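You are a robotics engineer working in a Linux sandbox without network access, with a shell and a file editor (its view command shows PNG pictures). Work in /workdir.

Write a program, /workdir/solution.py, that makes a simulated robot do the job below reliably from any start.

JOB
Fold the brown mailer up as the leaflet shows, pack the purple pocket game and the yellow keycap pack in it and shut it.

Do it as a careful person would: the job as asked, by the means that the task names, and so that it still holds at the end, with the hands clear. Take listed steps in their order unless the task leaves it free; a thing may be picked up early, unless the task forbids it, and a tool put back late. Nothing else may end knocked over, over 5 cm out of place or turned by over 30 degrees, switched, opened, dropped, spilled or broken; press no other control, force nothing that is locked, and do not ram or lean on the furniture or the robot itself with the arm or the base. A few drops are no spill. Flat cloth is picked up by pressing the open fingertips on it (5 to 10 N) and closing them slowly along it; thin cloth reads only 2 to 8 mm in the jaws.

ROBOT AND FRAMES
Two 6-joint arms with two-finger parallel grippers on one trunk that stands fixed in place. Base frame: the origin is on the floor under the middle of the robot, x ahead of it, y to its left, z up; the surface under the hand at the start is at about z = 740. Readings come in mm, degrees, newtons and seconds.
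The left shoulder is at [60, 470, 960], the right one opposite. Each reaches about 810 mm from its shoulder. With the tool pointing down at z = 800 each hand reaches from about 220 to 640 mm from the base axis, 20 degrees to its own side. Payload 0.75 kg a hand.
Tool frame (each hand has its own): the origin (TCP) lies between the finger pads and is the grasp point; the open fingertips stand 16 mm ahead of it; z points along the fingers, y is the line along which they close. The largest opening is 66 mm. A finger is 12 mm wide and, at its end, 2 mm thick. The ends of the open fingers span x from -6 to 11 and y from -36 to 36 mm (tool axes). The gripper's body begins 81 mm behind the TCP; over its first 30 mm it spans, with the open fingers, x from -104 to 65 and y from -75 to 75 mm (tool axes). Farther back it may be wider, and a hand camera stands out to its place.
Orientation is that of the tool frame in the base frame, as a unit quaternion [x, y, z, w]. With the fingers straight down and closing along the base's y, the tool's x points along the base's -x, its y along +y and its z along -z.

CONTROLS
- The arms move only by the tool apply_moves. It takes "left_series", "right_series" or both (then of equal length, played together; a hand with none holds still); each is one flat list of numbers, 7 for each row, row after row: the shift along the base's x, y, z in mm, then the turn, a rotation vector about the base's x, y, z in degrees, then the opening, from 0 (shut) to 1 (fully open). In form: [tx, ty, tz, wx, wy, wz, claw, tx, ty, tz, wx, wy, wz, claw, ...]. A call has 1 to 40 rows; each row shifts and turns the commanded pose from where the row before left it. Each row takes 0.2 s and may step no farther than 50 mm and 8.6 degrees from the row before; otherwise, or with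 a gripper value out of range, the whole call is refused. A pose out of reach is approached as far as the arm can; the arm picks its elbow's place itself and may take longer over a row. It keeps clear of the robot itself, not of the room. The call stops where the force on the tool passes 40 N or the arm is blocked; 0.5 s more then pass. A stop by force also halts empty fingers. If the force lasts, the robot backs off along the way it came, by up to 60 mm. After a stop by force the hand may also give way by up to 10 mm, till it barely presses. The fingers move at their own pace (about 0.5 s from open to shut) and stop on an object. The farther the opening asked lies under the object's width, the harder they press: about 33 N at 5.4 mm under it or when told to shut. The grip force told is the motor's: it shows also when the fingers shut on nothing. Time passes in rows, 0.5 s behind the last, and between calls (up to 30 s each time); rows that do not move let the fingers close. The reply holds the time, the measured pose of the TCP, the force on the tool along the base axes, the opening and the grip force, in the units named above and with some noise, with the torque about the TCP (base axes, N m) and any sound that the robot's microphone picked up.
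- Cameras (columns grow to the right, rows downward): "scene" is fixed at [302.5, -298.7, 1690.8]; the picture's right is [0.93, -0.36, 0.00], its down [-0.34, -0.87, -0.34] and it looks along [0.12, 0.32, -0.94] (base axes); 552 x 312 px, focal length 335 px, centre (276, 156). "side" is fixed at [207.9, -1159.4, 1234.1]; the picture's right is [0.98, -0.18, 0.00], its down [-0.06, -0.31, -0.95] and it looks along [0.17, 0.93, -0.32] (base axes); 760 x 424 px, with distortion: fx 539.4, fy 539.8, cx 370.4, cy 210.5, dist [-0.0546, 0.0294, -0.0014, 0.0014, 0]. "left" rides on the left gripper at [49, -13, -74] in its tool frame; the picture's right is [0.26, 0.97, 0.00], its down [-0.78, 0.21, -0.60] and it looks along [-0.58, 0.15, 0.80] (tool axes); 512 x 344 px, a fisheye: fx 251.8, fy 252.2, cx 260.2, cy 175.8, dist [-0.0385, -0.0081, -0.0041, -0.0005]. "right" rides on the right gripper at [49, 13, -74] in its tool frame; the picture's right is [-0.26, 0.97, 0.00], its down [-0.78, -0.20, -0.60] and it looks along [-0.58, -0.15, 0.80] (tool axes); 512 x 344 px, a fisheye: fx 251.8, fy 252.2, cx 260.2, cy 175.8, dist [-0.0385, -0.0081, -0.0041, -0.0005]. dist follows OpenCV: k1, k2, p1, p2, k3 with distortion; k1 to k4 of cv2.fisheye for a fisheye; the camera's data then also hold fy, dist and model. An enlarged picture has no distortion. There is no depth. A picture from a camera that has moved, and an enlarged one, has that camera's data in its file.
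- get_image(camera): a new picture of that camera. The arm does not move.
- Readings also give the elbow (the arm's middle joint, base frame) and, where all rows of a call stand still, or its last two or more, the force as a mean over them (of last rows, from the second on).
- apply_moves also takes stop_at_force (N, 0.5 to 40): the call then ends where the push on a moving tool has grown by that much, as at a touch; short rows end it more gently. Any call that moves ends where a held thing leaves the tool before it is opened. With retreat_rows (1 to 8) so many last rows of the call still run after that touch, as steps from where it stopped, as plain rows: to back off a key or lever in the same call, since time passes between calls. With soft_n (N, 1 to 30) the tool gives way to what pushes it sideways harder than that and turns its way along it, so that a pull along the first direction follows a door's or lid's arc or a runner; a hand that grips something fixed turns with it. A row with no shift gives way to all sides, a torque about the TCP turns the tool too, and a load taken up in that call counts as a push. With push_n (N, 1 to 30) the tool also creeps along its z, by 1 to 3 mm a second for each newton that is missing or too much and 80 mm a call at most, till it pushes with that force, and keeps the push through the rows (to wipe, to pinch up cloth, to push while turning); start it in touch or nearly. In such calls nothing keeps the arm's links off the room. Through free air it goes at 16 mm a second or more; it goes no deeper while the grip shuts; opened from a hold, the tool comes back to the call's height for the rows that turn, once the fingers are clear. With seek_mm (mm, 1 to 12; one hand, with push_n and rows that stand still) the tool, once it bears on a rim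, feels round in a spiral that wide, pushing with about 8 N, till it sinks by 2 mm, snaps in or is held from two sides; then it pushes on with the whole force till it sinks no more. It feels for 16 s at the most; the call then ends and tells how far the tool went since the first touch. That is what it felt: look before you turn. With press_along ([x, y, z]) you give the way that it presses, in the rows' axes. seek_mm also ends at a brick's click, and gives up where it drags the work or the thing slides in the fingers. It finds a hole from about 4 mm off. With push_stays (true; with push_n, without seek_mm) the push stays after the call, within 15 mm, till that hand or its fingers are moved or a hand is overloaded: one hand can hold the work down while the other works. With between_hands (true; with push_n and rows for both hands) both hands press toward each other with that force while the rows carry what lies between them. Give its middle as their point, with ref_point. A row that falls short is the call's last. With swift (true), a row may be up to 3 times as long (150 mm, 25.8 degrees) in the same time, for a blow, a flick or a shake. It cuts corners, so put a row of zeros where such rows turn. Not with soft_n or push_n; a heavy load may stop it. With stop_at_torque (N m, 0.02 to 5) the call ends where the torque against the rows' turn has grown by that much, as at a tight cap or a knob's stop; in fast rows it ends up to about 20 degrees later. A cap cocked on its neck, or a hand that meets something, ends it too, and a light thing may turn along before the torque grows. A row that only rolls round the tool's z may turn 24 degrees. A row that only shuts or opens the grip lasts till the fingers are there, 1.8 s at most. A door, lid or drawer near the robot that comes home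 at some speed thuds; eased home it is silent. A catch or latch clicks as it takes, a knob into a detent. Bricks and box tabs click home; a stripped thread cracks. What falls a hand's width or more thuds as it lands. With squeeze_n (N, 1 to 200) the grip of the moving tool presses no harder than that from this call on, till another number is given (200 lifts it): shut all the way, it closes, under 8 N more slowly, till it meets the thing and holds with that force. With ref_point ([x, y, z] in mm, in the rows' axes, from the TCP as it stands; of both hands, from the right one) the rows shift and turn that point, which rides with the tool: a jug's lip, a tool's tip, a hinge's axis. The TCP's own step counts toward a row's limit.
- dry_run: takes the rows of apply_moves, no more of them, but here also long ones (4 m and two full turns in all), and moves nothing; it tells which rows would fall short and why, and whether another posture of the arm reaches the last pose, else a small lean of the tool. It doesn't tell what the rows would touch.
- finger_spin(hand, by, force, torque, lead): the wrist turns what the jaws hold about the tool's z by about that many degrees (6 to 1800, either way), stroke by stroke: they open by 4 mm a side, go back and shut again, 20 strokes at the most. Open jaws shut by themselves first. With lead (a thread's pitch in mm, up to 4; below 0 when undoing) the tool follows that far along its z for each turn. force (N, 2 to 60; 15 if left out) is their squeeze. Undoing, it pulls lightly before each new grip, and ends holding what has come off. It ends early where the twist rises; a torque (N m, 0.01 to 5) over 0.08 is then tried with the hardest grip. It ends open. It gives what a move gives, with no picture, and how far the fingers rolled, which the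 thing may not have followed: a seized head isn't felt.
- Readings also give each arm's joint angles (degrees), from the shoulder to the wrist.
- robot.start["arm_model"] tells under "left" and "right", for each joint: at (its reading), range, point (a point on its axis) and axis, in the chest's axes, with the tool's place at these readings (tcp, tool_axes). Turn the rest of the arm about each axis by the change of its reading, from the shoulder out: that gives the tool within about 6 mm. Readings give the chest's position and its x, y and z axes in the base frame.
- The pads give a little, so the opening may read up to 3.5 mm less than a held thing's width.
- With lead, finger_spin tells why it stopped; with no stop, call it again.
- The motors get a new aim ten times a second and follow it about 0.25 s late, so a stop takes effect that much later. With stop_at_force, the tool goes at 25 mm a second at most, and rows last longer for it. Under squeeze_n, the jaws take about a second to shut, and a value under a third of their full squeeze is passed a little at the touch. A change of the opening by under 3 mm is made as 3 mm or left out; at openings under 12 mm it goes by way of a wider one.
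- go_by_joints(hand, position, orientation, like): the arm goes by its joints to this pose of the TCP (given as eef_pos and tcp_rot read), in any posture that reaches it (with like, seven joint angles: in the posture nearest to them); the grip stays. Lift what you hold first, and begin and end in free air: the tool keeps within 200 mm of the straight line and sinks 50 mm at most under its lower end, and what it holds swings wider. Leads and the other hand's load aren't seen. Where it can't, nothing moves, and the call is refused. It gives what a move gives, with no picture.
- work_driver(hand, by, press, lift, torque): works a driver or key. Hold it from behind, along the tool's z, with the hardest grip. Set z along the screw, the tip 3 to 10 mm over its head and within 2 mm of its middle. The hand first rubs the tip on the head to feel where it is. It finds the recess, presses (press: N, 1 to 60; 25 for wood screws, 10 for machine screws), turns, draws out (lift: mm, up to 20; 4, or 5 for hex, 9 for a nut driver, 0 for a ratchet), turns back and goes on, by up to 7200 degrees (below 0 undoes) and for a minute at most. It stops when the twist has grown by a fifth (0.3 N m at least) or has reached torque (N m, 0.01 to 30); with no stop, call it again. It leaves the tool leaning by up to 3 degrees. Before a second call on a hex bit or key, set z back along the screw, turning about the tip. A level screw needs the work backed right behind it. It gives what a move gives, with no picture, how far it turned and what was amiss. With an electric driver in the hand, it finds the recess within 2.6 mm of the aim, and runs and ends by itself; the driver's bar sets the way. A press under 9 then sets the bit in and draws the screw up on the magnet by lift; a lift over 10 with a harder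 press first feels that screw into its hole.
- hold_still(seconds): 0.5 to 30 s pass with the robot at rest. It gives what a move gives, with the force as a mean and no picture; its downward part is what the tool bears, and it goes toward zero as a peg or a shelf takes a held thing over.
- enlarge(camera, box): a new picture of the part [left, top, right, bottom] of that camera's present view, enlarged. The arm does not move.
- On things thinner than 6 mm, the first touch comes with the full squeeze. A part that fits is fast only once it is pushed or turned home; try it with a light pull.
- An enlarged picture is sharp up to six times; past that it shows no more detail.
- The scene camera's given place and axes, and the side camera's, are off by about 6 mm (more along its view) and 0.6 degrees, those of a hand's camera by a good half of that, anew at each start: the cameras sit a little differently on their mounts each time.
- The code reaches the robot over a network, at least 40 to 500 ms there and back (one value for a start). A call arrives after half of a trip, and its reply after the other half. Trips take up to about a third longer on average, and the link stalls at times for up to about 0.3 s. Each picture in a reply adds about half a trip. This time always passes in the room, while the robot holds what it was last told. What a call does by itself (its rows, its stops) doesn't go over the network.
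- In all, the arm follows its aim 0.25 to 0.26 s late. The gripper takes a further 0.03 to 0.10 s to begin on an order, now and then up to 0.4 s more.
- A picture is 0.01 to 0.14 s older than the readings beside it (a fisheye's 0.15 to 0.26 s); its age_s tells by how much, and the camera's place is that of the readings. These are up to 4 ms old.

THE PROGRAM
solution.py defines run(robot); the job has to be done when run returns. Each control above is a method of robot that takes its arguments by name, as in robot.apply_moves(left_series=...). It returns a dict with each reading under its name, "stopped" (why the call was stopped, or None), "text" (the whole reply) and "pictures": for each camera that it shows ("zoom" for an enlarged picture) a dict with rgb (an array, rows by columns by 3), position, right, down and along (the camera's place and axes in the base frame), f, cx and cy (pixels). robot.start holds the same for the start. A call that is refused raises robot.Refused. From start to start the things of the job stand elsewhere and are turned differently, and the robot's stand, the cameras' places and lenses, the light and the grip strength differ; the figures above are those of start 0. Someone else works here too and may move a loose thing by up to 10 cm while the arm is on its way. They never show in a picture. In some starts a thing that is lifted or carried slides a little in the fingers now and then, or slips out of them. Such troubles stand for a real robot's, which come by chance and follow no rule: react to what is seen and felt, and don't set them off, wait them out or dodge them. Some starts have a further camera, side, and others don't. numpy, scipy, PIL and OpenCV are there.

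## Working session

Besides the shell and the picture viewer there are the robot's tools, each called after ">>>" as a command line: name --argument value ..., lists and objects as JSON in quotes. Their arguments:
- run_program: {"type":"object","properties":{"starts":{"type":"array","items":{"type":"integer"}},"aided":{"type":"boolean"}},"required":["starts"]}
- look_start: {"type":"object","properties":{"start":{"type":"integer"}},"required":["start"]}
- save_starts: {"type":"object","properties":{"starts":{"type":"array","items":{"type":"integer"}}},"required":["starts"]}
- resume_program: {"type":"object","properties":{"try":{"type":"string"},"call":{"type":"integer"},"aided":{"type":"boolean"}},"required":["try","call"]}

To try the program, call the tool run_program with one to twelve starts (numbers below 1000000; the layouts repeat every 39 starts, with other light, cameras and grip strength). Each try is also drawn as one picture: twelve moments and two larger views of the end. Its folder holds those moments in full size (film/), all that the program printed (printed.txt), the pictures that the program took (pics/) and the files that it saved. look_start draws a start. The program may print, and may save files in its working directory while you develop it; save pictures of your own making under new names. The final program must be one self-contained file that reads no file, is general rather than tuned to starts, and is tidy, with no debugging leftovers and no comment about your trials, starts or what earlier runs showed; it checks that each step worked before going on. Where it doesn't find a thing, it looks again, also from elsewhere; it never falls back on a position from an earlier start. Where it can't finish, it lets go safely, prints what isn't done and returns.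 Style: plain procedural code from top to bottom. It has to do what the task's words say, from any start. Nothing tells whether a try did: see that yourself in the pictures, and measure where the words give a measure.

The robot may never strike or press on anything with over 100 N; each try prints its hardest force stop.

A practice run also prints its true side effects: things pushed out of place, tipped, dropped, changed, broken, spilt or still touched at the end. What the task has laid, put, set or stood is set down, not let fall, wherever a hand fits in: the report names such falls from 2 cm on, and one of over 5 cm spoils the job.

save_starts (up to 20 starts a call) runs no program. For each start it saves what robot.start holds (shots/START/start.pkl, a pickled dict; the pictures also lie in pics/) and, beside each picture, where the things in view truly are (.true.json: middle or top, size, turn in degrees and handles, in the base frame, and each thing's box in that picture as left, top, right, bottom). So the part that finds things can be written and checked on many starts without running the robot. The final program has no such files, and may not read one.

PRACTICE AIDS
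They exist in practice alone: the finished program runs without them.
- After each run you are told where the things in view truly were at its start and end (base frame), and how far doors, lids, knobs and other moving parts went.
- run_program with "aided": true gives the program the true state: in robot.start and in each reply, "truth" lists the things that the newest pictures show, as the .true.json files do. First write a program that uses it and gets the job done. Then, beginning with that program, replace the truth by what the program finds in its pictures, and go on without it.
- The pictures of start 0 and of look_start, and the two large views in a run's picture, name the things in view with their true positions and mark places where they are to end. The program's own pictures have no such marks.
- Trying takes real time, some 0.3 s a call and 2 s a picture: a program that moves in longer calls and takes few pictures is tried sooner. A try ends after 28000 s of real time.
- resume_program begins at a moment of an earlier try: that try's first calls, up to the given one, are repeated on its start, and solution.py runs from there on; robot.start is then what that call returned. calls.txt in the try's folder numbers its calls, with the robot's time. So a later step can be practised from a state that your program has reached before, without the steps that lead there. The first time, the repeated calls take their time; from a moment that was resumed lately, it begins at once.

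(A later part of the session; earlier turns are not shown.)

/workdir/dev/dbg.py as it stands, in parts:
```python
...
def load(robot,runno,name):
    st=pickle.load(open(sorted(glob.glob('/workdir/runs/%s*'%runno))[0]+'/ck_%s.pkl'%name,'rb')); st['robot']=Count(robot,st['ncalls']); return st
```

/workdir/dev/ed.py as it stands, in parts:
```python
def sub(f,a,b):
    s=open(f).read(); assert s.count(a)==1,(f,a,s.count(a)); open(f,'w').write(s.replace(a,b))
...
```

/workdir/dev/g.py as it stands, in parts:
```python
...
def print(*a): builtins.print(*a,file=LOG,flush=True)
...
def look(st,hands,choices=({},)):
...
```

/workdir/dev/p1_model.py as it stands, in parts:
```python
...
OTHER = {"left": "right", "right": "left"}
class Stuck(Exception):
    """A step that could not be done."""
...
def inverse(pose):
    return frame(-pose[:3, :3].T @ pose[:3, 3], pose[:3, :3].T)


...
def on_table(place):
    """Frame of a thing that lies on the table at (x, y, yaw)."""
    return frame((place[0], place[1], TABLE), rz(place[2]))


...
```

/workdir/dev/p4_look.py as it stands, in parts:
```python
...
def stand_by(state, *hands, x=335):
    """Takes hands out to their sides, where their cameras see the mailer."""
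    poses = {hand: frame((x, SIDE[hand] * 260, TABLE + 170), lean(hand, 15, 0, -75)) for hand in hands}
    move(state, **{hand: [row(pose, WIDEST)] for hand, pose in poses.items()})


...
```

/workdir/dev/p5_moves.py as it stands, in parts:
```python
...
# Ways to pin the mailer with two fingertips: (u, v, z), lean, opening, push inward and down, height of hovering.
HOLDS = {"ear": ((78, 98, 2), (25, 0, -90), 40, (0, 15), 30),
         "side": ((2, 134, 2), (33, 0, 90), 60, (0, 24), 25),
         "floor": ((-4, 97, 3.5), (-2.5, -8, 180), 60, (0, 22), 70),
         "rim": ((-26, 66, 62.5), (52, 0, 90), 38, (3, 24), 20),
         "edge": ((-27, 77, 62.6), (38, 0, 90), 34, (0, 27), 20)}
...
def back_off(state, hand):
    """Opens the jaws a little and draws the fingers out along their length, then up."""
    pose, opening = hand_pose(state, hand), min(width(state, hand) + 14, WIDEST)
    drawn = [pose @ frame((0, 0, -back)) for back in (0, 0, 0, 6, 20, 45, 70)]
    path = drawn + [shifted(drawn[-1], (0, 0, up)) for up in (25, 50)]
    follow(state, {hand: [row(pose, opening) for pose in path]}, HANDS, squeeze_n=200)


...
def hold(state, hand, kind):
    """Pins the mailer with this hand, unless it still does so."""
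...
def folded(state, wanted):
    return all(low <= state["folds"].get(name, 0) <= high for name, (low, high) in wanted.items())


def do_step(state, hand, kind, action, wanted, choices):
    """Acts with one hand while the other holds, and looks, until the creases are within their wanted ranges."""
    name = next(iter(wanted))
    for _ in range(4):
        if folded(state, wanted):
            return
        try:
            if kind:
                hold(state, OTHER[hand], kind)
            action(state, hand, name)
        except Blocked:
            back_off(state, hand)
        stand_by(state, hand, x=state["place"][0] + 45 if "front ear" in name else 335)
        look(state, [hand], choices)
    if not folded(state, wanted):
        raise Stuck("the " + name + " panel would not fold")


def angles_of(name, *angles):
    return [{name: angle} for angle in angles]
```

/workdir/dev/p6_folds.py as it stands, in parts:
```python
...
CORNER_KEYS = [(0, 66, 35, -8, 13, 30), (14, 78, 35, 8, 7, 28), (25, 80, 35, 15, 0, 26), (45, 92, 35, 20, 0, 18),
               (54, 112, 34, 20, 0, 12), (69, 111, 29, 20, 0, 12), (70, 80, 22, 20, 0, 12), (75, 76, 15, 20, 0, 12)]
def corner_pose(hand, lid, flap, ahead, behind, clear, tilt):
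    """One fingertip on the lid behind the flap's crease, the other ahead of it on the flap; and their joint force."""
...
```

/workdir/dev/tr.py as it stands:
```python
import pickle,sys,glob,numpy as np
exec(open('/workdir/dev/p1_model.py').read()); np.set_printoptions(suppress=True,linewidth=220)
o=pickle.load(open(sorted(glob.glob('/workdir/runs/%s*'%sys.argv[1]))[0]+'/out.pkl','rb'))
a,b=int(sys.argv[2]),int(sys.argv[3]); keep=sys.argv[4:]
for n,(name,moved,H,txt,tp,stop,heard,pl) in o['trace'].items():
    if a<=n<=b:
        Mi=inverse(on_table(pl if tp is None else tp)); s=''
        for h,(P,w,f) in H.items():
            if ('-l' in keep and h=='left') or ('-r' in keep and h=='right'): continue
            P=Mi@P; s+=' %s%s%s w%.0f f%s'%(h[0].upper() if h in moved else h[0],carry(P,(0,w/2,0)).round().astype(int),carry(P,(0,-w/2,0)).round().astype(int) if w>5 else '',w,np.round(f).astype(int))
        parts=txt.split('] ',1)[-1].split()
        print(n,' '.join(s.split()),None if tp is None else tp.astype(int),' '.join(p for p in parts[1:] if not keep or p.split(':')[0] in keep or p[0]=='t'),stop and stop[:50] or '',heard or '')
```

View /workdir/runs/084_start162/film.png

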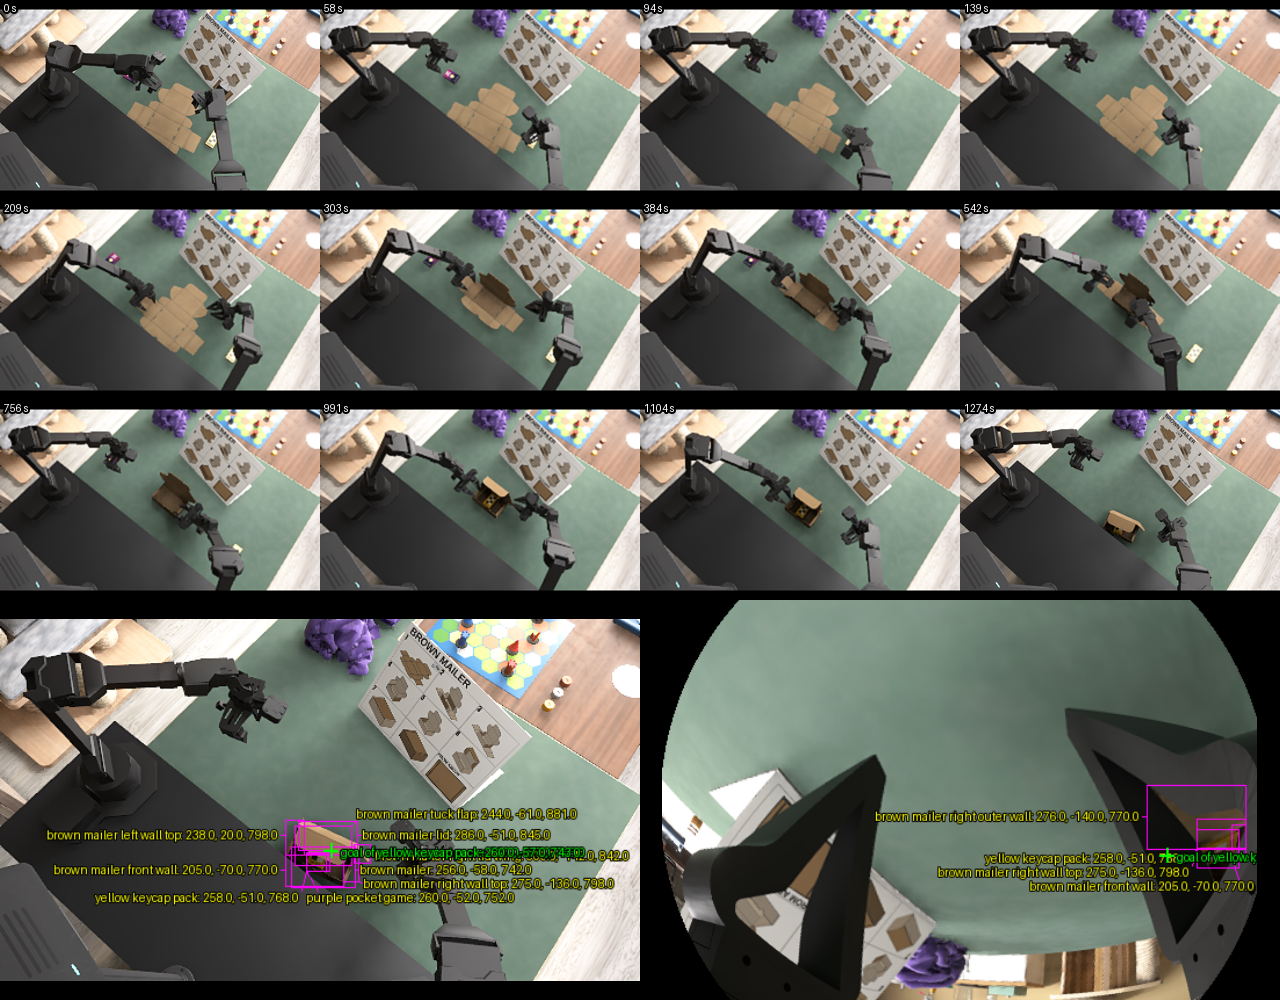

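```bash
cd /workdir/dev; python3 tr.py 084_start162 292 350 L T lw rw B 2>&1 | cut -c1-200; grep -n "CK\|  L" ../runs/084_start162/log.txt | cut -c1-60 | head -40
```

```text
293 L[ 85 120 100][ 64 123 100] w20 f[0 0 0] r[-13 -61 56][-51 -61 56] w38 f[ 0 0 20] [401  -6  -3] t0 B:89 L:0 rw:7  
294 L[ 65 112 93][ 45 115 93] w20 f[ 4 -2 -3] r[-13 -61 56][-51 -61 56] w38 f[ 0 0 21] [401  -6  -3] t0 lw:6 rw:7  
295 L[ 55 108 95][ 32 111 95] w23 f[ 5 2 -2] r[-13 -61 56][-51 -61 56] w38 f[ 0 -2 22] [401  -6  -3] t1 lw:19 rw:7  
296 L[ 63 89 104][ 23 91 104] w40 f[ 4 2 -2] r[-12 -62 56][-50 -62 56] w38 f[ 0 -1 22] [399  -5  -2] t1 lw:56 rw:7  
297 L[ 68 75 107][ 16 76 107] w52 f[ 6 0 -4] r[-13 -62 56][-51 -62 56] w38 f[ 0 -1 21] [400  -5  -2] t1 L:1 lw:92 rw:7  
298 L[ 56 49 109][ 42 50 109] w14 f[-6 4 2] r[-13 -62 56][-51 -62 56] w38 f[-1 0 22] [400  -5  -2] t1 L:-4 T:68 lw:158 rw:7  
299 l[ 55 50 110][ 41 50 110] w14 f[-2 2 1] r[-11 -63 56][-50 -63 56] w38 f[ 1 -1 21] [400  -5  -3] t1 L:-4 T:68 lw:157 rw:7  
300 L[ 58 170 136][ 23 170 136] w35 f[ 1 0 -2] r[-12 -62 56][-50 -62 56] w38 f[ 0 1 21] [400  -5  -3] t0 B:89 L:-1 T:68 lw:92 rw:7  
301 L[-46 272 167][-109 252 172] w66 f[ 1 0 -1] r[-12 -61 56][-50 -61 56] w38 f[ 0 2 21] [400  -6  -3] t0 B:89 L:-1 T:68 rw:7  
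304 l[-40 272 168][-103 254 173] w66 f[ 0 -1 -1] R[ -5 -135 122][ -43 -135 122] w38 f[ 5 2 -2] [399  -6  -2] t0 B:89 L:-1 T:68 lw:92 rw:7  
305 l[-40 272 168][-103 254 173] w66 f[ 2 0 -1] R[ -86 -249 173][ -22 -263 168] w66 f[-1 0 -1] [399  -6  -2] t0 lw:92 rw:7  
306 L[-49 71 83][-11 71 83] w38 f[0 1 0] r[ -86 -250 173][ -22 -264 168] w66 f[ 0 -1 0] [399  -6  -2] t0 B:89 L:-1 T:68 lw:92  
309 L[-51 73 57][-12 74 57] w38 f[ 4 4 22] r[ -86 -249 173][ -22 -263 169] w66 f[0 1 1] [400  -6  -2] t0 B:89 L:-1 T:68 lw:92  
312 l[-50 72 56][-12 73 56] w38 f[ 5 1 20] R[ 66 -110 97][ 86 -107 97] w20 f[ 1 0 -1] [400  -6  -2] t0 B:89 lw:92 rw:7  
313 l[-50 73 57][-12 74 57] w38 f[ 3 1 20] R[ 46 -101 95][ 65 -98 95] w20 f[-4 -1 -1] [400  -6  -2] t0 lw:92 rw:13  
314 l[-50 73 57][-12 74 57] w38 f[ 3 1 19] R[ 33 -97 95][ 56 -94 95] w23 f[ 2 -3 -2] [400  -6  -2] t0 lw:92 rw:28  
315 l[-50 72 57][-12 73 57] w38 f[ 2 2 20] R[ 21 -80 104][ 61 -78 104] w40 f[ 1 -4 -2] [399  -6  -2] t0 lw:92 rw:62  
316 l[-51 72 57][-13 73 57] w38 f[ 2 1 19] R[ 14 -65 108][ 65 -65 108] w52 f[ 1 0 -1] [400  -6  -2] t0 L:1 lw:92 rw:94  
317 l[-52 73 57][-14 69 57] w38 f[-3 1 3] R[ 33 -55 107][ 46 -56 107] w13 f[ 0 -1 0] [409   0   5] t1 L:3 lw:92 rw:140 stopped in row 14 (right hand): the held thing lef 
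318 L[-55 65 56][-16 62 57] w38 f[-1 1 20] R[ 34 -58 108][ 47 -59 108] w13 f[ 1 -2 1] [409   6   3] t1 L:1 lw:92 rw:133  
319 l[-54 65 57][-15 62 57] w38 f[-1 3 23] r[ 34 -58 108][ 47 -59 109] w13 f[ 1 -2 0] [409   6   3] t1 L:1 lw:92 rw:133  
320 l[-53 65 56][-15 63 56] w38 f[ 1 1 22] R[ 6 -170 134][ 41 -172 134] w35 f[3 1 0] [407   5   2] t0 B:91 L:1 T:68 lw:92 rw:76  
321 l[-52 65 56][-15 63 56] w38 f[-1 0 21] R[-111 -253 171][ -48 -272 167] w66 f[ 0 2 -1] [407   5   2] t0 B:90 L:1 T:68 lw:92  
324 L[-49 140 120][-11 138 120] w38 f[ 0 0 -2] r[-106 -255 170][ -42 -273 166] w66 f[ 1 2 -2] [405   5   1] t0 B:90 L:1 T:68 lw:92 rw:76  
325 L[-32 265 165][-96 250 170] w66 f[0 0 0] r[-106 -255 170][ -42 -273 166] w66 f[ 1 0 -1] [405   5   1] t0 lw:92 rw:76  
326 L[-49 84 81][-15 85 81] w34 f[-5 4 -1] r[-106 -255 170][ -42 -273 166] w66 f[ 0 0 -1] [405   5   1] t0 B:90 L:1 T:68 lw:92 rw:76  
329 L[-47 87 60][-13 87 60] w34 f[ 3 -3 19] r[-106 -255 170][ -42 -273 166] w66 f[1 0 0] [405   5   1] t2 B:90 L:1 T:68 lw:92  
332 l[-48 86 59][-14 87 59] w34 f[ 1 -3 22] R[ 22 22 196][ 67 22 188] w46 f[1 2 0] [405   6   1] t2 B:90 L:1 T:68 lw:92 rw:76  
333 l[-48 86 59][-14 87 59] w34 f[ 2 -2 22] R[ 22 21 177][ 67 22 169] w46 f[-3 -2 -2] [405   6   1] t2 B:90 L:1 T:68 lw:92 rw:76  
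334 l[-48 87 59][-13 87 59] w34 f[ 0 -1 22] R[-12 24 161][ 33 25 155] w46 f[8 9 2] [405   6   1] t2 B:91 L:10 T:84 lw:92 rw:76  
335 l[-49 87 59][-15 87 59] w34 f[ 2 -2 20] R[-25 23 152][ 17 24 146] w43 f[-5 -6 -1] [405   6   1] t2 B:91 L:19 T:82 lw:92 rw:76  
336 l[-47 86 59][-13 86 59] w34 f[ 1 -2 19] R[-32 19 121][ 8 20 133] w42 f[ 6 -1 8] [403   6   1] t0 B:91 L:27 T:105 lw:92 rw:75  
337 l[-48 84 59][-14 87 59] w34 f[-1 0 23] R[-20 20 107][ 8 20 132] w38 f[10 2 16] [399   5  -2] t1 B:91 L:27 T:131 lw:92 rw:73  
338 l[-50 85 59][-15 88 59] w35 f[-2 1 25] R[-17 22 106][ 6 21 135] w37 f[12 -4 26] [396   3  -4] t2 B:91 L:27 T:141 lw:92 rw:72  
339 l[-48 84 59][-15 89 59] w34 f[ 0 0 22] R[-25 20 113][ 7 23 128] w36 f[11 -9 24] [393   3  -6] t0 B:91 L:27 T:123 lw:92 rw:71  
340 l[-47 85 59][-13 89 59] w34 f[-2 3 24] R[-20 22 114][ 10 24 125] w32 f[ 9 -14 25] [391   3  -6] t0 B:91 L:27 T:128 lw:92 rw:70  
341 L[ 16 143 122][ 50 144 122] w34 f[-1 1 0] r[ 3 26 84][32 26 93] w30 f[1 0 2] [340  10   0] t0 B:91 L:24 T:149 lw:92 rw:69 stopped in row 7 (right hand): the held thing left 
342 L[ 31 153 124][ 65 154 124] w34 f[ 2 -1 -2] R[14 22 66][43 23 74] w30 f[ 0 -2 4] [324   7   0] t0 B:91 L:16 T:143 lw:92 rw:68  
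343 L[ 44 261 167][-20 244 171] w66 f[ 3 -1 0] r[14 23 67][43 24 75] w30 f[ 0 -2 3] [324   7   0] t0 B:91 L:16 T:143 lw:92 rw:68  
344 l[ 48 269 167][-15 253 171] w66 f[ 2 -1 1] R[25 25 75][51 26 75] w26 f[-2 -4 -2] [324  -1   1] t0 B:90 L:-4 T:143 lw:92 rw:68 stopped in row 9 (right hand): the held thing left 
345 L[ 48 268 167][-16 253 172] w66 f[-1 0 -2] R[27 25 75][53 25 75] w26 f[-1 -3 1] [323  -1   1] t1 B:90 L:-3 T:143 lw:92 rw:68  
346 l[ 48 267 167][-16 252 172] w66 f[-1 0 -1] R[35 26 78][60 26 75] w26 f[ 0 -5 9] [323   0   1] t5 B:90 L:-6 T:143 lw:92 rw:68  
347 l[ 36 279 167][-28 263 172] w66 f[ 0 -1 0] R[ 27 18 189][ 67 19 184] w40 f[5 6 0] [331 -11   0] t9 B:89 L:-3 T:99 lw:92 rw:68  
348 l[ 39 279 167][-25 264 172] w66 f[-1 -1 0] R[ -33 -240 168][ 31 -257 163] w66 f[0 0 0] [332 -12   1] t0 lw:91 rw:68  thud
5:CK 0 40 t 116.6
7:  L1 [265 -57  10] h395 d[-3.1  4.6  0.7] t0 
8:  L2 [265 -57  10] h386 d[-3.6  5.5  0.7] t0 
10:  L3 [296 -71  -4] h407 d[-2.9  5.8  0.2] t0 
11:CK 1 58 t 153.4
12:  L4 [294 -71  -4] h411 d[-3.3  4.9  0.4] t0 
13:  L5 [294 -71  -4] h402 d[-2.8  4.6  0.4] t0 
16:  L6 [298 -70  -2] h408 d[-2.3  5.2  0.8] t0 
18:  L7 [392   1  -2] h401 d[-4.2  6.   0.3] t0 rw 12/0
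19:  L8 [392   2  -1] h425 d[-3.8  5.6  0.8] t0 BA 80/79 rw 
20:CK 2 88 t 253.2
22:  L9 [392   2  -1] h422 d[-4.3  6.   0.8] t0 
24:  L10 [391   2  -1] h420 d[-4.4  5.7  0.5] t0 lbe -12/-18
26:  L11 [392   2  -1] h447 d[-3.8  5.8  1. ] t0 lbe -12/-18
27:CK 3 112 t 337.1
29:  L12 [393   2  -1] h405 d[-4.3  5.7  0.1] t0 lbe -12/-18
31:  L13 [391   2  -1] h494 d[-4.2  5.7  0.8] t0 lbe -12/-18
32:  L14 [390   1  -1] h415 d[-3.7  6.1  0.9] t0 
33:  L15 [391   2  -1] h414 d[-4.2  5.6  1.2] t0 lfe -8/-13
35:  L16 [392   1  -1] h356 d[-3.5  6.   0.6] t0 
37:  L17 [391   1  -1] h438 d[-3.8  5.6  0.7] t0 lbe 92/94
38:CK 4 169 t 505.9
39:  L18 [391   0  -1] h421 d[-4.4  6.   0.6] t0 
40:  L19 [391   0  -1] h421 d[-4.3  5.8  0.6] t0 
43:  L20 [391  -2  -2] h412 d[-4.1  5.7  0.9] t0 
45:  L21 [394  -3  -5] h478 d[-2.5  6.3 -0.6] t0 lt 87/80 li
46:  L22 [394  -3  -4] h487 d[-2.8  6.8 -0.4] t0 lt 87/94 li
47:  L23 [394  -3  -4] h441 d[-3.3  7.1 -0.4] t0 lt 87/93 li
48:  L24 [394  -3  -4] h423 d[-2.9  6.9 -0.5] t0 li 92/86 lt
51:  L25 [394   0  -4] h430 d[-3.3  6.   0.4] t0 li 92/86 lt
53:  L26 [395   0  -2] h357 d[-3.6  6.3  0.1] t0 rt 87/80 ri
54:  L27 [396   0  -2] h340 d[-3.7  6.4  0.7] t0 rt 87/94 ri
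55:CK 5 244 t 774.0
57:  L28 [396   1  -3] h485 d[-4.2  6.7  0.2] t0 rt 87/93 ri
60:  L29 [397  -1  -2] h386 d[-3.4  5.4  1.1] t0 lt 87/92 li
62:CK 6 276 t 868.9
63:  L30 [397   0  -2] h373 d[-4.   5.1  0.7] t0 rt 87/93 ri
64:  L31 [397   1  -2] h342 d[-4.   6.   0.5] t0 rt 87/94 ri
66:  L32 [398   0  -3] h359 d[-3.5  5.7  0.3] t0 rt 87/94 ri
68:  L33 [397   0  -2] h381 d[-3.3  5.6  1.1] t0 rt 87/94 ri
```

```bash
cd /workdir; cat > dev/wing.py <<'E'
import sys,glob,re,pickle,numpy as np
np.set_printoptions(suppress=True,precision=1,linewidth=200)
for run in sys.argv[1:]:
  for d in sorted(glob.glob('/workdir/runs/%s*'%run)):
    try: L=open(d+'/log.txt').read(); T=pickle.load(open(d+'/out.pkl','rb'))['trace']
    except Exception: continue
    for m in re.finditer(r'fold_in (\w) (\w+) (wing|front ear|back ear) @(\d+)',L):
        if m.group(3)!='wing' and 'ears' not in sys.argv: continue
        n=int(m.group(4)); key=m.group(1)+{'wing':'w','front ear':'fe','back ear':'be'}[m.group(3)]
        ks=[k for k in T if n<k<n+14]; ang=[]; pl=[]; stop=''
        for k in ks:
            a=re.search(key+r':(-?\d+)',T[k][3]); 
            if a: ang.append(int(a.group(1)))
            if T[k][4] is not None: pl.append(T[k][4])
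            if T[k][5]: stop='STOP'
            if T[k][0]=='hold_still': break
        print(d[-12:],key,'max',max(ang or [0]),'moved',pl[-1]-pl[0] if pl else None,stop)
E
python3 dev/wing.py 07 08 | tail -60
```

```text
/073_start21 lw max 157 moved [-1.  0.  0.] 
/073_start21 rw max 158 moved [0. 1. 0.] 
/073_start22 lw max 153 moved [0. 0. 0.] 
/073_start22 rw max 158 moved [1. 1. 1.] 
/074_start13 lw max 159 moved [-1. -1.  0.] 
/074_start13 rw max 160 moved [1. 1. 1.] 
/074_start24 lw max 159 moved [0. 0. 0.] 
/074_start24 rw max 145 moved [5. 6. 5.] 
/074_start27 lw max 158 moved [1. 0. 0.] 
/074_start27 rw max 158 moved [0. 1. 1.] 
/074_start33 lw max 154 moved [ 3. -2. -2.] 
/074_start33 rw max 147 moved [5. 3. 4.] 
/074_start36 lw max 156 moved [ 2. -1. -1.] 
/074_start36 rw max 159 moved [-2. -1. -1.] 
s/077_start1 lw max 151 moved [ 3. -3. -3.] 
s/077_start1 rw max 159 moved [-1.  0.  0.] 
/077_start12 lw max 155 moved [0. 0. 0.] 
/077_start12 rw max 14 moved [-17.  -5. -10.] 
/077_start12 rw max 158 moved [4. 2. 2.] 
/077_start23 lw max 161 moved [0. 0. 0.] 
/077_start23 rw max 157 moved [-1.  0.  1.] 
081_start119 lw max 156 moved [-1.  0.  0.] 
081_start119 rw max 157 moved [1. 2. 1.] 
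081_start120 lw max 138 moved [ 7. -5. -6.] STOP
081_start120 rw max 172 moved [7. 5. 6.] STOP
081_start121 lw max 156 moved [ 0. -1.  0.] 
081_start121 rw max 155 moved [3. 3. 3.] 
081_start146 lw max 156 moved [ 2. -2. -1.] 
081_start146 rw max 161 moved [ 0.  0. -1.] 
081_start147 lw max 148 moved [ 6. -5. -5.] 
081_start147 rw max 160 moved [-1.  0.  0.] 
081_start155 lw max 13 moved [-14.   1.   9.] 
081_start155 lw max 160 moved [-2.  0.  1.] 
081_start155 rw max 162 moved [-2.  1. -1.] 
084_start161 lw max 149 moved [ 5. -5. -5.] STOP
084_start161 rw max 143 moved [8. 6. 6.] STOP
084_start162 lw max 158 moved [-1.  1.  0.] 
084_start162 rw max 140 moved [ 9. 12.  5.] STOP
084_start163 lw max 162 moved [0. 0. 1.] 
084_start163 rw max 160 moved [0. 0. 0.] 
084_start164 lw max 147 moved [ 5. -4. -4.] 
084_start164 rw max 158 moved [-1.  0.  1.] 
084_start165 lw max 152 moved [ 4. -4. -3.] STOP
084_start165 rw max 147 moved [8. 5. 7.] STOP
084_start170 lw max 158 moved [-1.  0.  0.] 
084_start170 rw max 142 moved [ 8. 12.  4.] STOP
084_start194 lw max 158 moved [-1.  0.  0.] 
084_start194 rw max 158 moved [0. 0. 0.] 
```

```bash
cd /workdir; cat > dev/tuck.py <<'E'
import sys,glob,re,pickle,numpy as np
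exec(open('/workdir/dev/p1_model.py').read()); exec(open('/workdir/dev/p3_arm.py').read()); exec(open('/workdir/dev/p5_moves.py').read()); exec(open('/workdir/dev/p6_folds.py').read())
np.set_printoptions(suppress=True,precision=0,linewidth=200)
want=[corner_pose('right',*k)[0][:3,3] for k in CORNER_KEYS[1:]]
print(np.array(want).round())
for run in sys.argv[1:]:
  for d in sorted(glob.glob('/workdir/runs/%s*'%run)):
    try: L=open(d+'/log.txt').read(); T=pickle.load(open(d+'/out.pkl','rb'))['trace']
    except Exception: continue
    m=re.search(r'shut_lid r lid @(\d+)',L)
    if not m: continue
    ks=[k for k in sorted(T) if k>int(m.group(1)) and T[k][1]==['right']][2:9]
    out=''
    for k,w in zip(ks,want):
        p=(inverse(on_table(T[k][7]))@T[k][2]['right'][0])[:3,3]; a=re.search(r' L:(-?\d+)',T[k][3])
        out+=' %3d,%3d L%-2s f%-2d|'%(*(p-w)[[0,2]],a.group(1) if a else '',T[k][2]['right'][2][2])
    print(d[-12:],out,re.findall(r'[lr]w:\d+',T[ks[0]][3]))
E
python3 dev/tuck.py 077 08
```

```text
[[ 19.  12. 158.]
 [ -1.  12. 144.]
 [-23.  12. 115.]
 [-25.  12.  99.]
 [-33.  12.  80.]
 [-39.  12.  84.]
 [-39.  12.  80.]]
s/077_start1   -5, -3 L10 f0 |  -1,  2 L20 f3 |  -3,  0 L42 f3 |   0,  0 L50 f0 |   2,  2 L62 f3 |   6, -3 L65 f1 |   1, -5 L73 f2 | ['lw:88', 'rw:92']
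/077_start12   -4, -2 L9  f0 |   5,  4 L17 f2 |  16, 19 L21 f12|  20, 27 L24 f21|  35, 46 L22 f3 | -14,134 L9  f0 |  81, 88 L9  f0 | ['lw:87', 'rw:92']
/077_start23   -4, -1 L9  f1 |   0,  2 L20 f3 |  -2, -2 L42 f3 |   0, -1 L50 f0 |   2,  1 L63 f1 |   7, -2 L66 f1 |   4, -4 L72 f2 | ['lw:94', 'rw:92']
/080_start23   -5, -2 L9  f0 |   0,  3 L20 f2 |  -2, -1 L43 f1 |   0, -1 L51 f2 |   3,  0 L64 f1 |   0, -3 L68 f0 |   0,  0 L71 f1 | ['lw:94', 'rw:92']
081_start119   -5, -3 L10 f0 |  -2,  3 L20 f-1|  -1,  0 L42 f1 |   0,  0 L49 f1 |   1,  0 L64 f2 |   2, -1 L67 f0 |   1,  0 L71 f1 | ['lw:90', 'rw:92']
081_start120   -5, -2 L10 f-1|   0,  2 L21 f3 |   1,  7 L35 f4 |  -4, -6 L54 f2 |   1,  0 L65 f1 |   0, -5 L69 f1 |   2,  0 L70 f1 | ['lw:81', 'rw:85']
081_start121   -5, -1 L10 f1 |   0,  3 L19 f1 |  -1,  0 L41 f3 |   0, -1 L51 f1 |   3,  0 L65 f2 |   1, -1 L68 f0 |   0,  0 L72 f0 | ['lw:90', 'rw:90']
081_start146   -4,  0 L10 f0 |  -1,  2 L22 f-1|  -1,  0 L42 f1 |   0, -1 L51 f3 |   2,  0 L64 f0 |   0, -3 L69 f0 |   1, -1 L72 f2 | ['lw:86', 'rw:94']
081_start147   -4, -2 L10 f1 |  -1,  1 L21 f1 |  -2,  0 L42 f2 |   0,  0 L49 f1 |   2,  0 L64 f2 |   2, -4 L68 f0 |   0,  1 L70 f0 | ['lw:86', 'rw:93']
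081_start155   -3, -3 L10 f0 |   6,  7 L14 f2 |  13, 17 L19 f10|  13, 29 L18 f1 | -17,151 L7  f-1| -17, 84 L7  f-3|  85,112 L7  f-1| ['lw:93', 'rw:94']
084_start161   -5, -2 L9  f0 |  -1,  2 L21 f1 |  -1,  0 L42 f2 |   0,  0 L50 f1 |   1, -1 L65 f1 |   1,  0 L66 f0 |   0,  0 L72 f1 | ['lw:87', 'rw:83']
084_start162   -5,  0 L10 f2 |   0,  4 L19 f-1|  11, 12 L27 f8 |  16, 20 L27 f16|  23, 40 L27 f26|  22, 36 L27 f23|  25, 39 L27 f24| ['lw:92', 'rw:76']
084_start163   -6, -2 L10 f0 |   1,  4 L19 f1 |  -4, -2 L44 f1 |   0, -1 L50 f0 |   3,  0 L64 f2 |   1, -1 L67 f0 |   0,  0 L71 f2 | ['lw:94', 'rw:94']
084_start164   -5, -2 L10 f-1|   1,  4 L20 f1 |  -3, -1 L43 f1 |   1, -2 L51 f3 |   1, -1 L66 f1 |   1, -2 L68 f0 |   0, -1 L73 f0 | ['lw:86', 'rw:88']
084_start165   -5, -4 L11 f0 |   0,  2 L21 f0 |  -2, -2 L42 f0 |   0,  1 L48 f3 |   1,  1 L63 f1 |   1, -1 L67 f1 |   0,  0 L70 f0 | ['lw:89', 'rw:86']
084_start170   -4,  0 L10 f1 |   1,  3 L19 f4 |   5,  9 L31 f5 |  -7,-10 L56 f0 |   0, -1 L65 f1 |   1, -1 L65 f1 |   0, -1 L71 f0 | ['lw:92', 'rw:83']
084_start194   -4, -2 L9  f0 |  -2,  2 L21 f0 |  -2,  0 L42 f0 |   0,  0 L49 f1 |   2,  2 L62 f2 |   2, -5 L69 f1 |   0,  0 L70 f0 | ['lw:92', 'rw:92']
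```

```bash
cd /workdir; python3 dev/wing.py 08 ears | grep -v "w max" | awk '{print $1,$2,$4,$6,$7,$8,$9,$10}' | column -c 200; grep -h "STOP" runs/08[14]*/log.txt | sed 's/STOP [0-9]*//; s/row [0-9]*/row/' | sort | uniq -c; for r in runs/084*; do echo $r; grep -v "^  L\|^  pack\|^  held\|^slide" $r/log.txt | cut -c1-28 | tr '\n' ';' | cut -c1-900; echo; done
```

```text
      1     stopped in row (left hand): the force on the tool passed its limit at 40 N (the reading
      7     stopped in row (left hand): the held thing left the tool; the commanded pose is now the
      2     stopped in row (left hand): the held thing left the tool; the commanded pose is now the 
      1     stopped in row (right hand): the force on the tool passed its limit at 40 N (the reading
      1     stopped in row (right hand): the force on the tool passed its limit at 50 N (the reading
      9     stopped in row (right hand): the held thing left the tool; the commanded pose is now th
      8     stopped in row (right hand): the held thing left the tool; the commanded pose is now the
runs/084_start156
CK 0 43 t 109.0;edge 274.0 room [np.float64(;  look FAILED hits 82;Traceback (most recent call ;  File "solution.py", line 1;    JOB[k][1](st); ck(st,str;    ~~~~~~~~~^^^^;  File "solution.py", line 1;    bring_to(state, min(HAND;    ~~~~~~~~^^^^^^^^^^^^^^^^;  File "solution.py", line 1;    look(state, [OTHER[hand];    ~~~~^^^^^^^^^^^^^^^^^^^^;  File "solution.py", line 1;    try: _look(st,hands,choi;         ~~~~~^^^^^^^^^^^^^^;  File "solution.py", line 8;    raise Stuck("the mailer ;<run_path>.Stuck: the mailer;;

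runs/084_start161
CK 0 40 t 97.3;edge 214.0 room [np.float64(;CK 1 83 t 166.8;swing_back l back @89;hook l left wing @89;CK 2 113 t 257.6;hook l front @123;press_back l back @132;press_front l front @139;CK 3 147 t 360.7;fold_in l left front ear @14;fold_in l left back ear @159;fold_in r right front ear @1;fold_in r right back ear @19;CK 4 205 t 513.5;roll_side right @214;hook r right inner @214;   HEARD 232 click, click;roll_side left @250;hook l left inner @250;   STOP 266 stopped in row 1;   HEARD 267 click, click;CK 5 281 t 754.5;CK 6 313 t 838.3;fold_flap l flap @319;fold_in l left wing @329;   STOP 335 stopped in row 1;fold_in r right wing @349;   STOP 355 stopped in row 1;CK 7 361 t 970.5;shut_lid r lid @361;CK 8 388 t 1043.9;

runs/084_start162
CK 0 40 t 116.6;edge 162.0 room [np.float64(;CK 1 58 t 153.4;swing_back r back @64;hook r right wing @64;CK 2 88 t 253.2;hook r front @88;press_back r back @97;press_front r front @104;CK 3 112 t 337.1;fold_in r right front ear @1;fold_in r right back ear @12;fold_in l left front ear @14;fold_in l left back ear @157;CK 4 169 t 505.9;roll_side left @178;hook l left inner @178;   HEARD 196 click, click;roll_side right @214;hook r right inner @214;   HEARD 232 click, click;CK 5 244 t 774.0;CK 6 276 t 868.9;fold_flap l flap @282;fold_in l left wing @292;fold_in r right wing @311;   STOP 317 stopped in row 1;CK 7 323 t 1014.2;shut_lid r lid @323;   STOP 341 stopped in row 7;   STOP 344 stopped in row 9;   HEARD 348 thud;shut_lid r lid @350;   STOP 366 stopped in row 4;   STOP 369 stopped in row 3;shut_lid r lid @375;   STOP 393 stopped in row 3;shut_lid r lid @398;CK 8 420 t 1272.3;

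runs/084_start163
CK 0 30 t 81.0;edge 222.0 room [np.float64(;CK 1 48 t 112.4;swing_back r back @54;hook r right wing @54;CK 2 78 t 206.9;hook r front @78;press_back r back @87;press_front r front @94;CK 3 102 t 286.4;fold_in r right front ear @1;fold_in r right back ear @11;fold_in l left front ear @13;fold_in l left back ear @147;CK 4 159 t 446.3;roll_side left @168;hook l left inner @168;   STOP 182 stopped in row 6;   STOP 185 stopped in row 1;   HEARD 185 click, click;roll_side right @206;hook r right inner @206;   STOP 222 stopped in row 1;   HEARD 225 click, click;CK 5 237 t 705.3;CK 6 268 t 785.8;fold_flap l flap @274;fold_in l left wing @284;fold_in r right wing @303;CK 7 314 t 921.5;shut_lid r lid @314;CK 8 341 t 995.7;

runs/084_start164
CK 0 44 t 113.5;edge 174.0 room [np.float64(;CK 1 66 t 145.9;swing_back l back @74;hook l left wing @74;CK 2 101 t 237.6;hook l front @101;press_back l back @111;press_front l front @119;CK 3 128 t 314.8;fold_in l left front ear @12;fold_in l left back ear @141;fold_in r right front ear @1;fold_in r right back ear @18;CK 4 195 t 470.8;roll_side right @205;hook r right inner @205;   HEARD 224 click, click;roll_side left @246;hook l left inner @246;   STOP 262 stopped in row 3;   HEARD 266 click, click;CK 5 280 t 711.6;CK 6 316 t 795.9;fold_flap l flap @324;fold_in l left wing @335;fold_in r right wing @357;CK 7 369 t 927.4;shut_lid r lid @369;   STOP 386 stopped in row 9;CK 8 400 t 1002.4;

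runs/084_start165
CK 0 30 t 72.1;edge 170.0 room [np.float64(;CK 1 48 t 101.3;swing_back r back @54;hook r right wing @54;CK 2 78 t 189.1;hook r front @78;press_back r back @87;press_front r front @104;CK 3 112 t 289.2;fold_in r right front ear @1;fold_in r right back ear @12;fold_in l left front ear @14;fold_in l left back ear @157;CK 4 169 t 435.3;roll_side left @178;hook l left inner @178;   HEARD 196 click, click;roll_side right @214;hook r right inner @214;   HEARD 232 click, click;CK 5 244 t 668.0;CK 6 275 t 740.8;fold_flap l flap @281;fold_in l left wing @291;   STOP 297 stopped in row 1;fold_in r right wing @311;   STOP 317 stopped in row 1;CK 7 323 t 868.3;shut_lid r lid @323;CK 8 351 t 941.6;

runs/084_start170
CK 0 43 t 108.8;edge 266.0 room [np.float64(;CK 1 69 t 149.7;swing_back l back @77;hook l left wing @77;CK 2 104 t 244.8;hook l front @116;press_back l back @126;press_front l front @134;CK 3 143 t 355.2;fold_in l left front ear @14;fold_in l left back ear @156;fold_in r right front ear @1;fold_in r right back ear @19;CK 4 206 t 515.3;roll_side right @217;hook r right inner @217;   HEARD 236 click, click;roll_side left @258;hook l left inner @258;   HEARD 279 click, click;CK 5 293 t 774.5;CK 6 329 t 864.6;fold_flap l flap @337;fold_in l left wing @348;fold_in r right wing @370;   STOP 376 stopped in row 1;CK 7 383 t 1004.3;shut_lid r lid @383;CK 8 414 t 1087.7;

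runs/084_start194
CK 0 43 t 106.8;edge 150.0 room [np.float64(;CK 1 69 t 148.4;swing_back r back @77;hook r right wing @77;CK 2 104 t 245.8;hook r front @104;press_back r back @118;press_front r front @130;CK 3 139 t 337.7;fold_in r right front ear @1;fold_in r right back ear @15;fold_in l left front ear @18;fold_in l left back ear @220;CK 4 237 t 560.3;roll_side left @247;hook l left inner @247;   HEARD 266 click, click;roll_side right @288;hook r right inner @288;   HEARD 307 click, click;CK 5 321 t 811.1;CK 6 357 t 898.6;fold_flap l flap @365;fold_in l left wing @376;fold_in r right wing @398;CK 7 410 t 1036.1;shut_lid r lid @410;CK 8 440 t 1112.7;
bash: column: command not found
```

```bash
cd /workdir/dev; cat ed.py; cat > /tmp/e.py <<'E'
import sys; sys.path.insert(0,'/workdir/dev')
from ed import *
sub('p5_moves.py','"ear": ((78, 98, 2), (25, 0, -90), 40,','"ear": ((81, 97, 2), (25, 0, -90), 34,')
sub('p5_moves.py','"rim": ((-26, 66, 62.5), (52, 0, 90), 38,','"rim": ((-18, 66, 62.5), (52, 0, 90), 52,')
s=open('p5_moves.py').read()
a=s.index('def do_step'); b=s.index('def angles_of')
s=s[:a]+'''def attempt(state, hand, kind, action, name, choices):
    """Acts on a panel with one hand while the other holds, and looks; tells whether all went smoothly."""
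    before = None
    try:
        if kind:
            hold(state, OTHER[hand], kind)
        place = state["place"]
        action(state, hand, name)
        before = place
    except Blocked:
        back_off(state, hand)
    stand_by(state, hand, x=state["place"][0] + 45 if "front ear" in name else 335)
    look(state, [hand], choices)
    return before is not None and (np.abs(state["place"] - before) < (6, 6, 3.5)).all()


def do_step(state, hand, kind, action, wanted, choices):
    """Repeats an action until the creases are within their wanted ranges."""
    name = next(iter(wanted))
    for _ in range(4):
        if folded(state, wanted):
            return
        attempt(state, hand, kind, action, name, choices)
    if not folded(state, wanted):
        raise Stuck("the " + name + " panel would not fold")


'''+s[b:]
open('p5_moves.py','w').write(s)
E
python3 /tmp/e.py; grep -n '"ear"\|"rim"' p5_moves.py
```

```text
def sub(f,a,b):
    s=open(f).read(); assert s.count(a)==1,(f,a,s.count(a)); open(f,'w').write(s.replace(a,b))
def between_(f,a,b,new):
    s=open(f).read(); i=s.index(a); j=s.index(b,i+1) if b else len(s); open(f,'w').write(s[:i]+new+s[j:])
6:HOLDS = {"ear": ((81, 97, 2), (25, 0, -90), 34, (0, 15), 30),
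9:         "rim": ((-18, 66, 62.5), (52, 0, 90), 52, (3, 24), 20),
```

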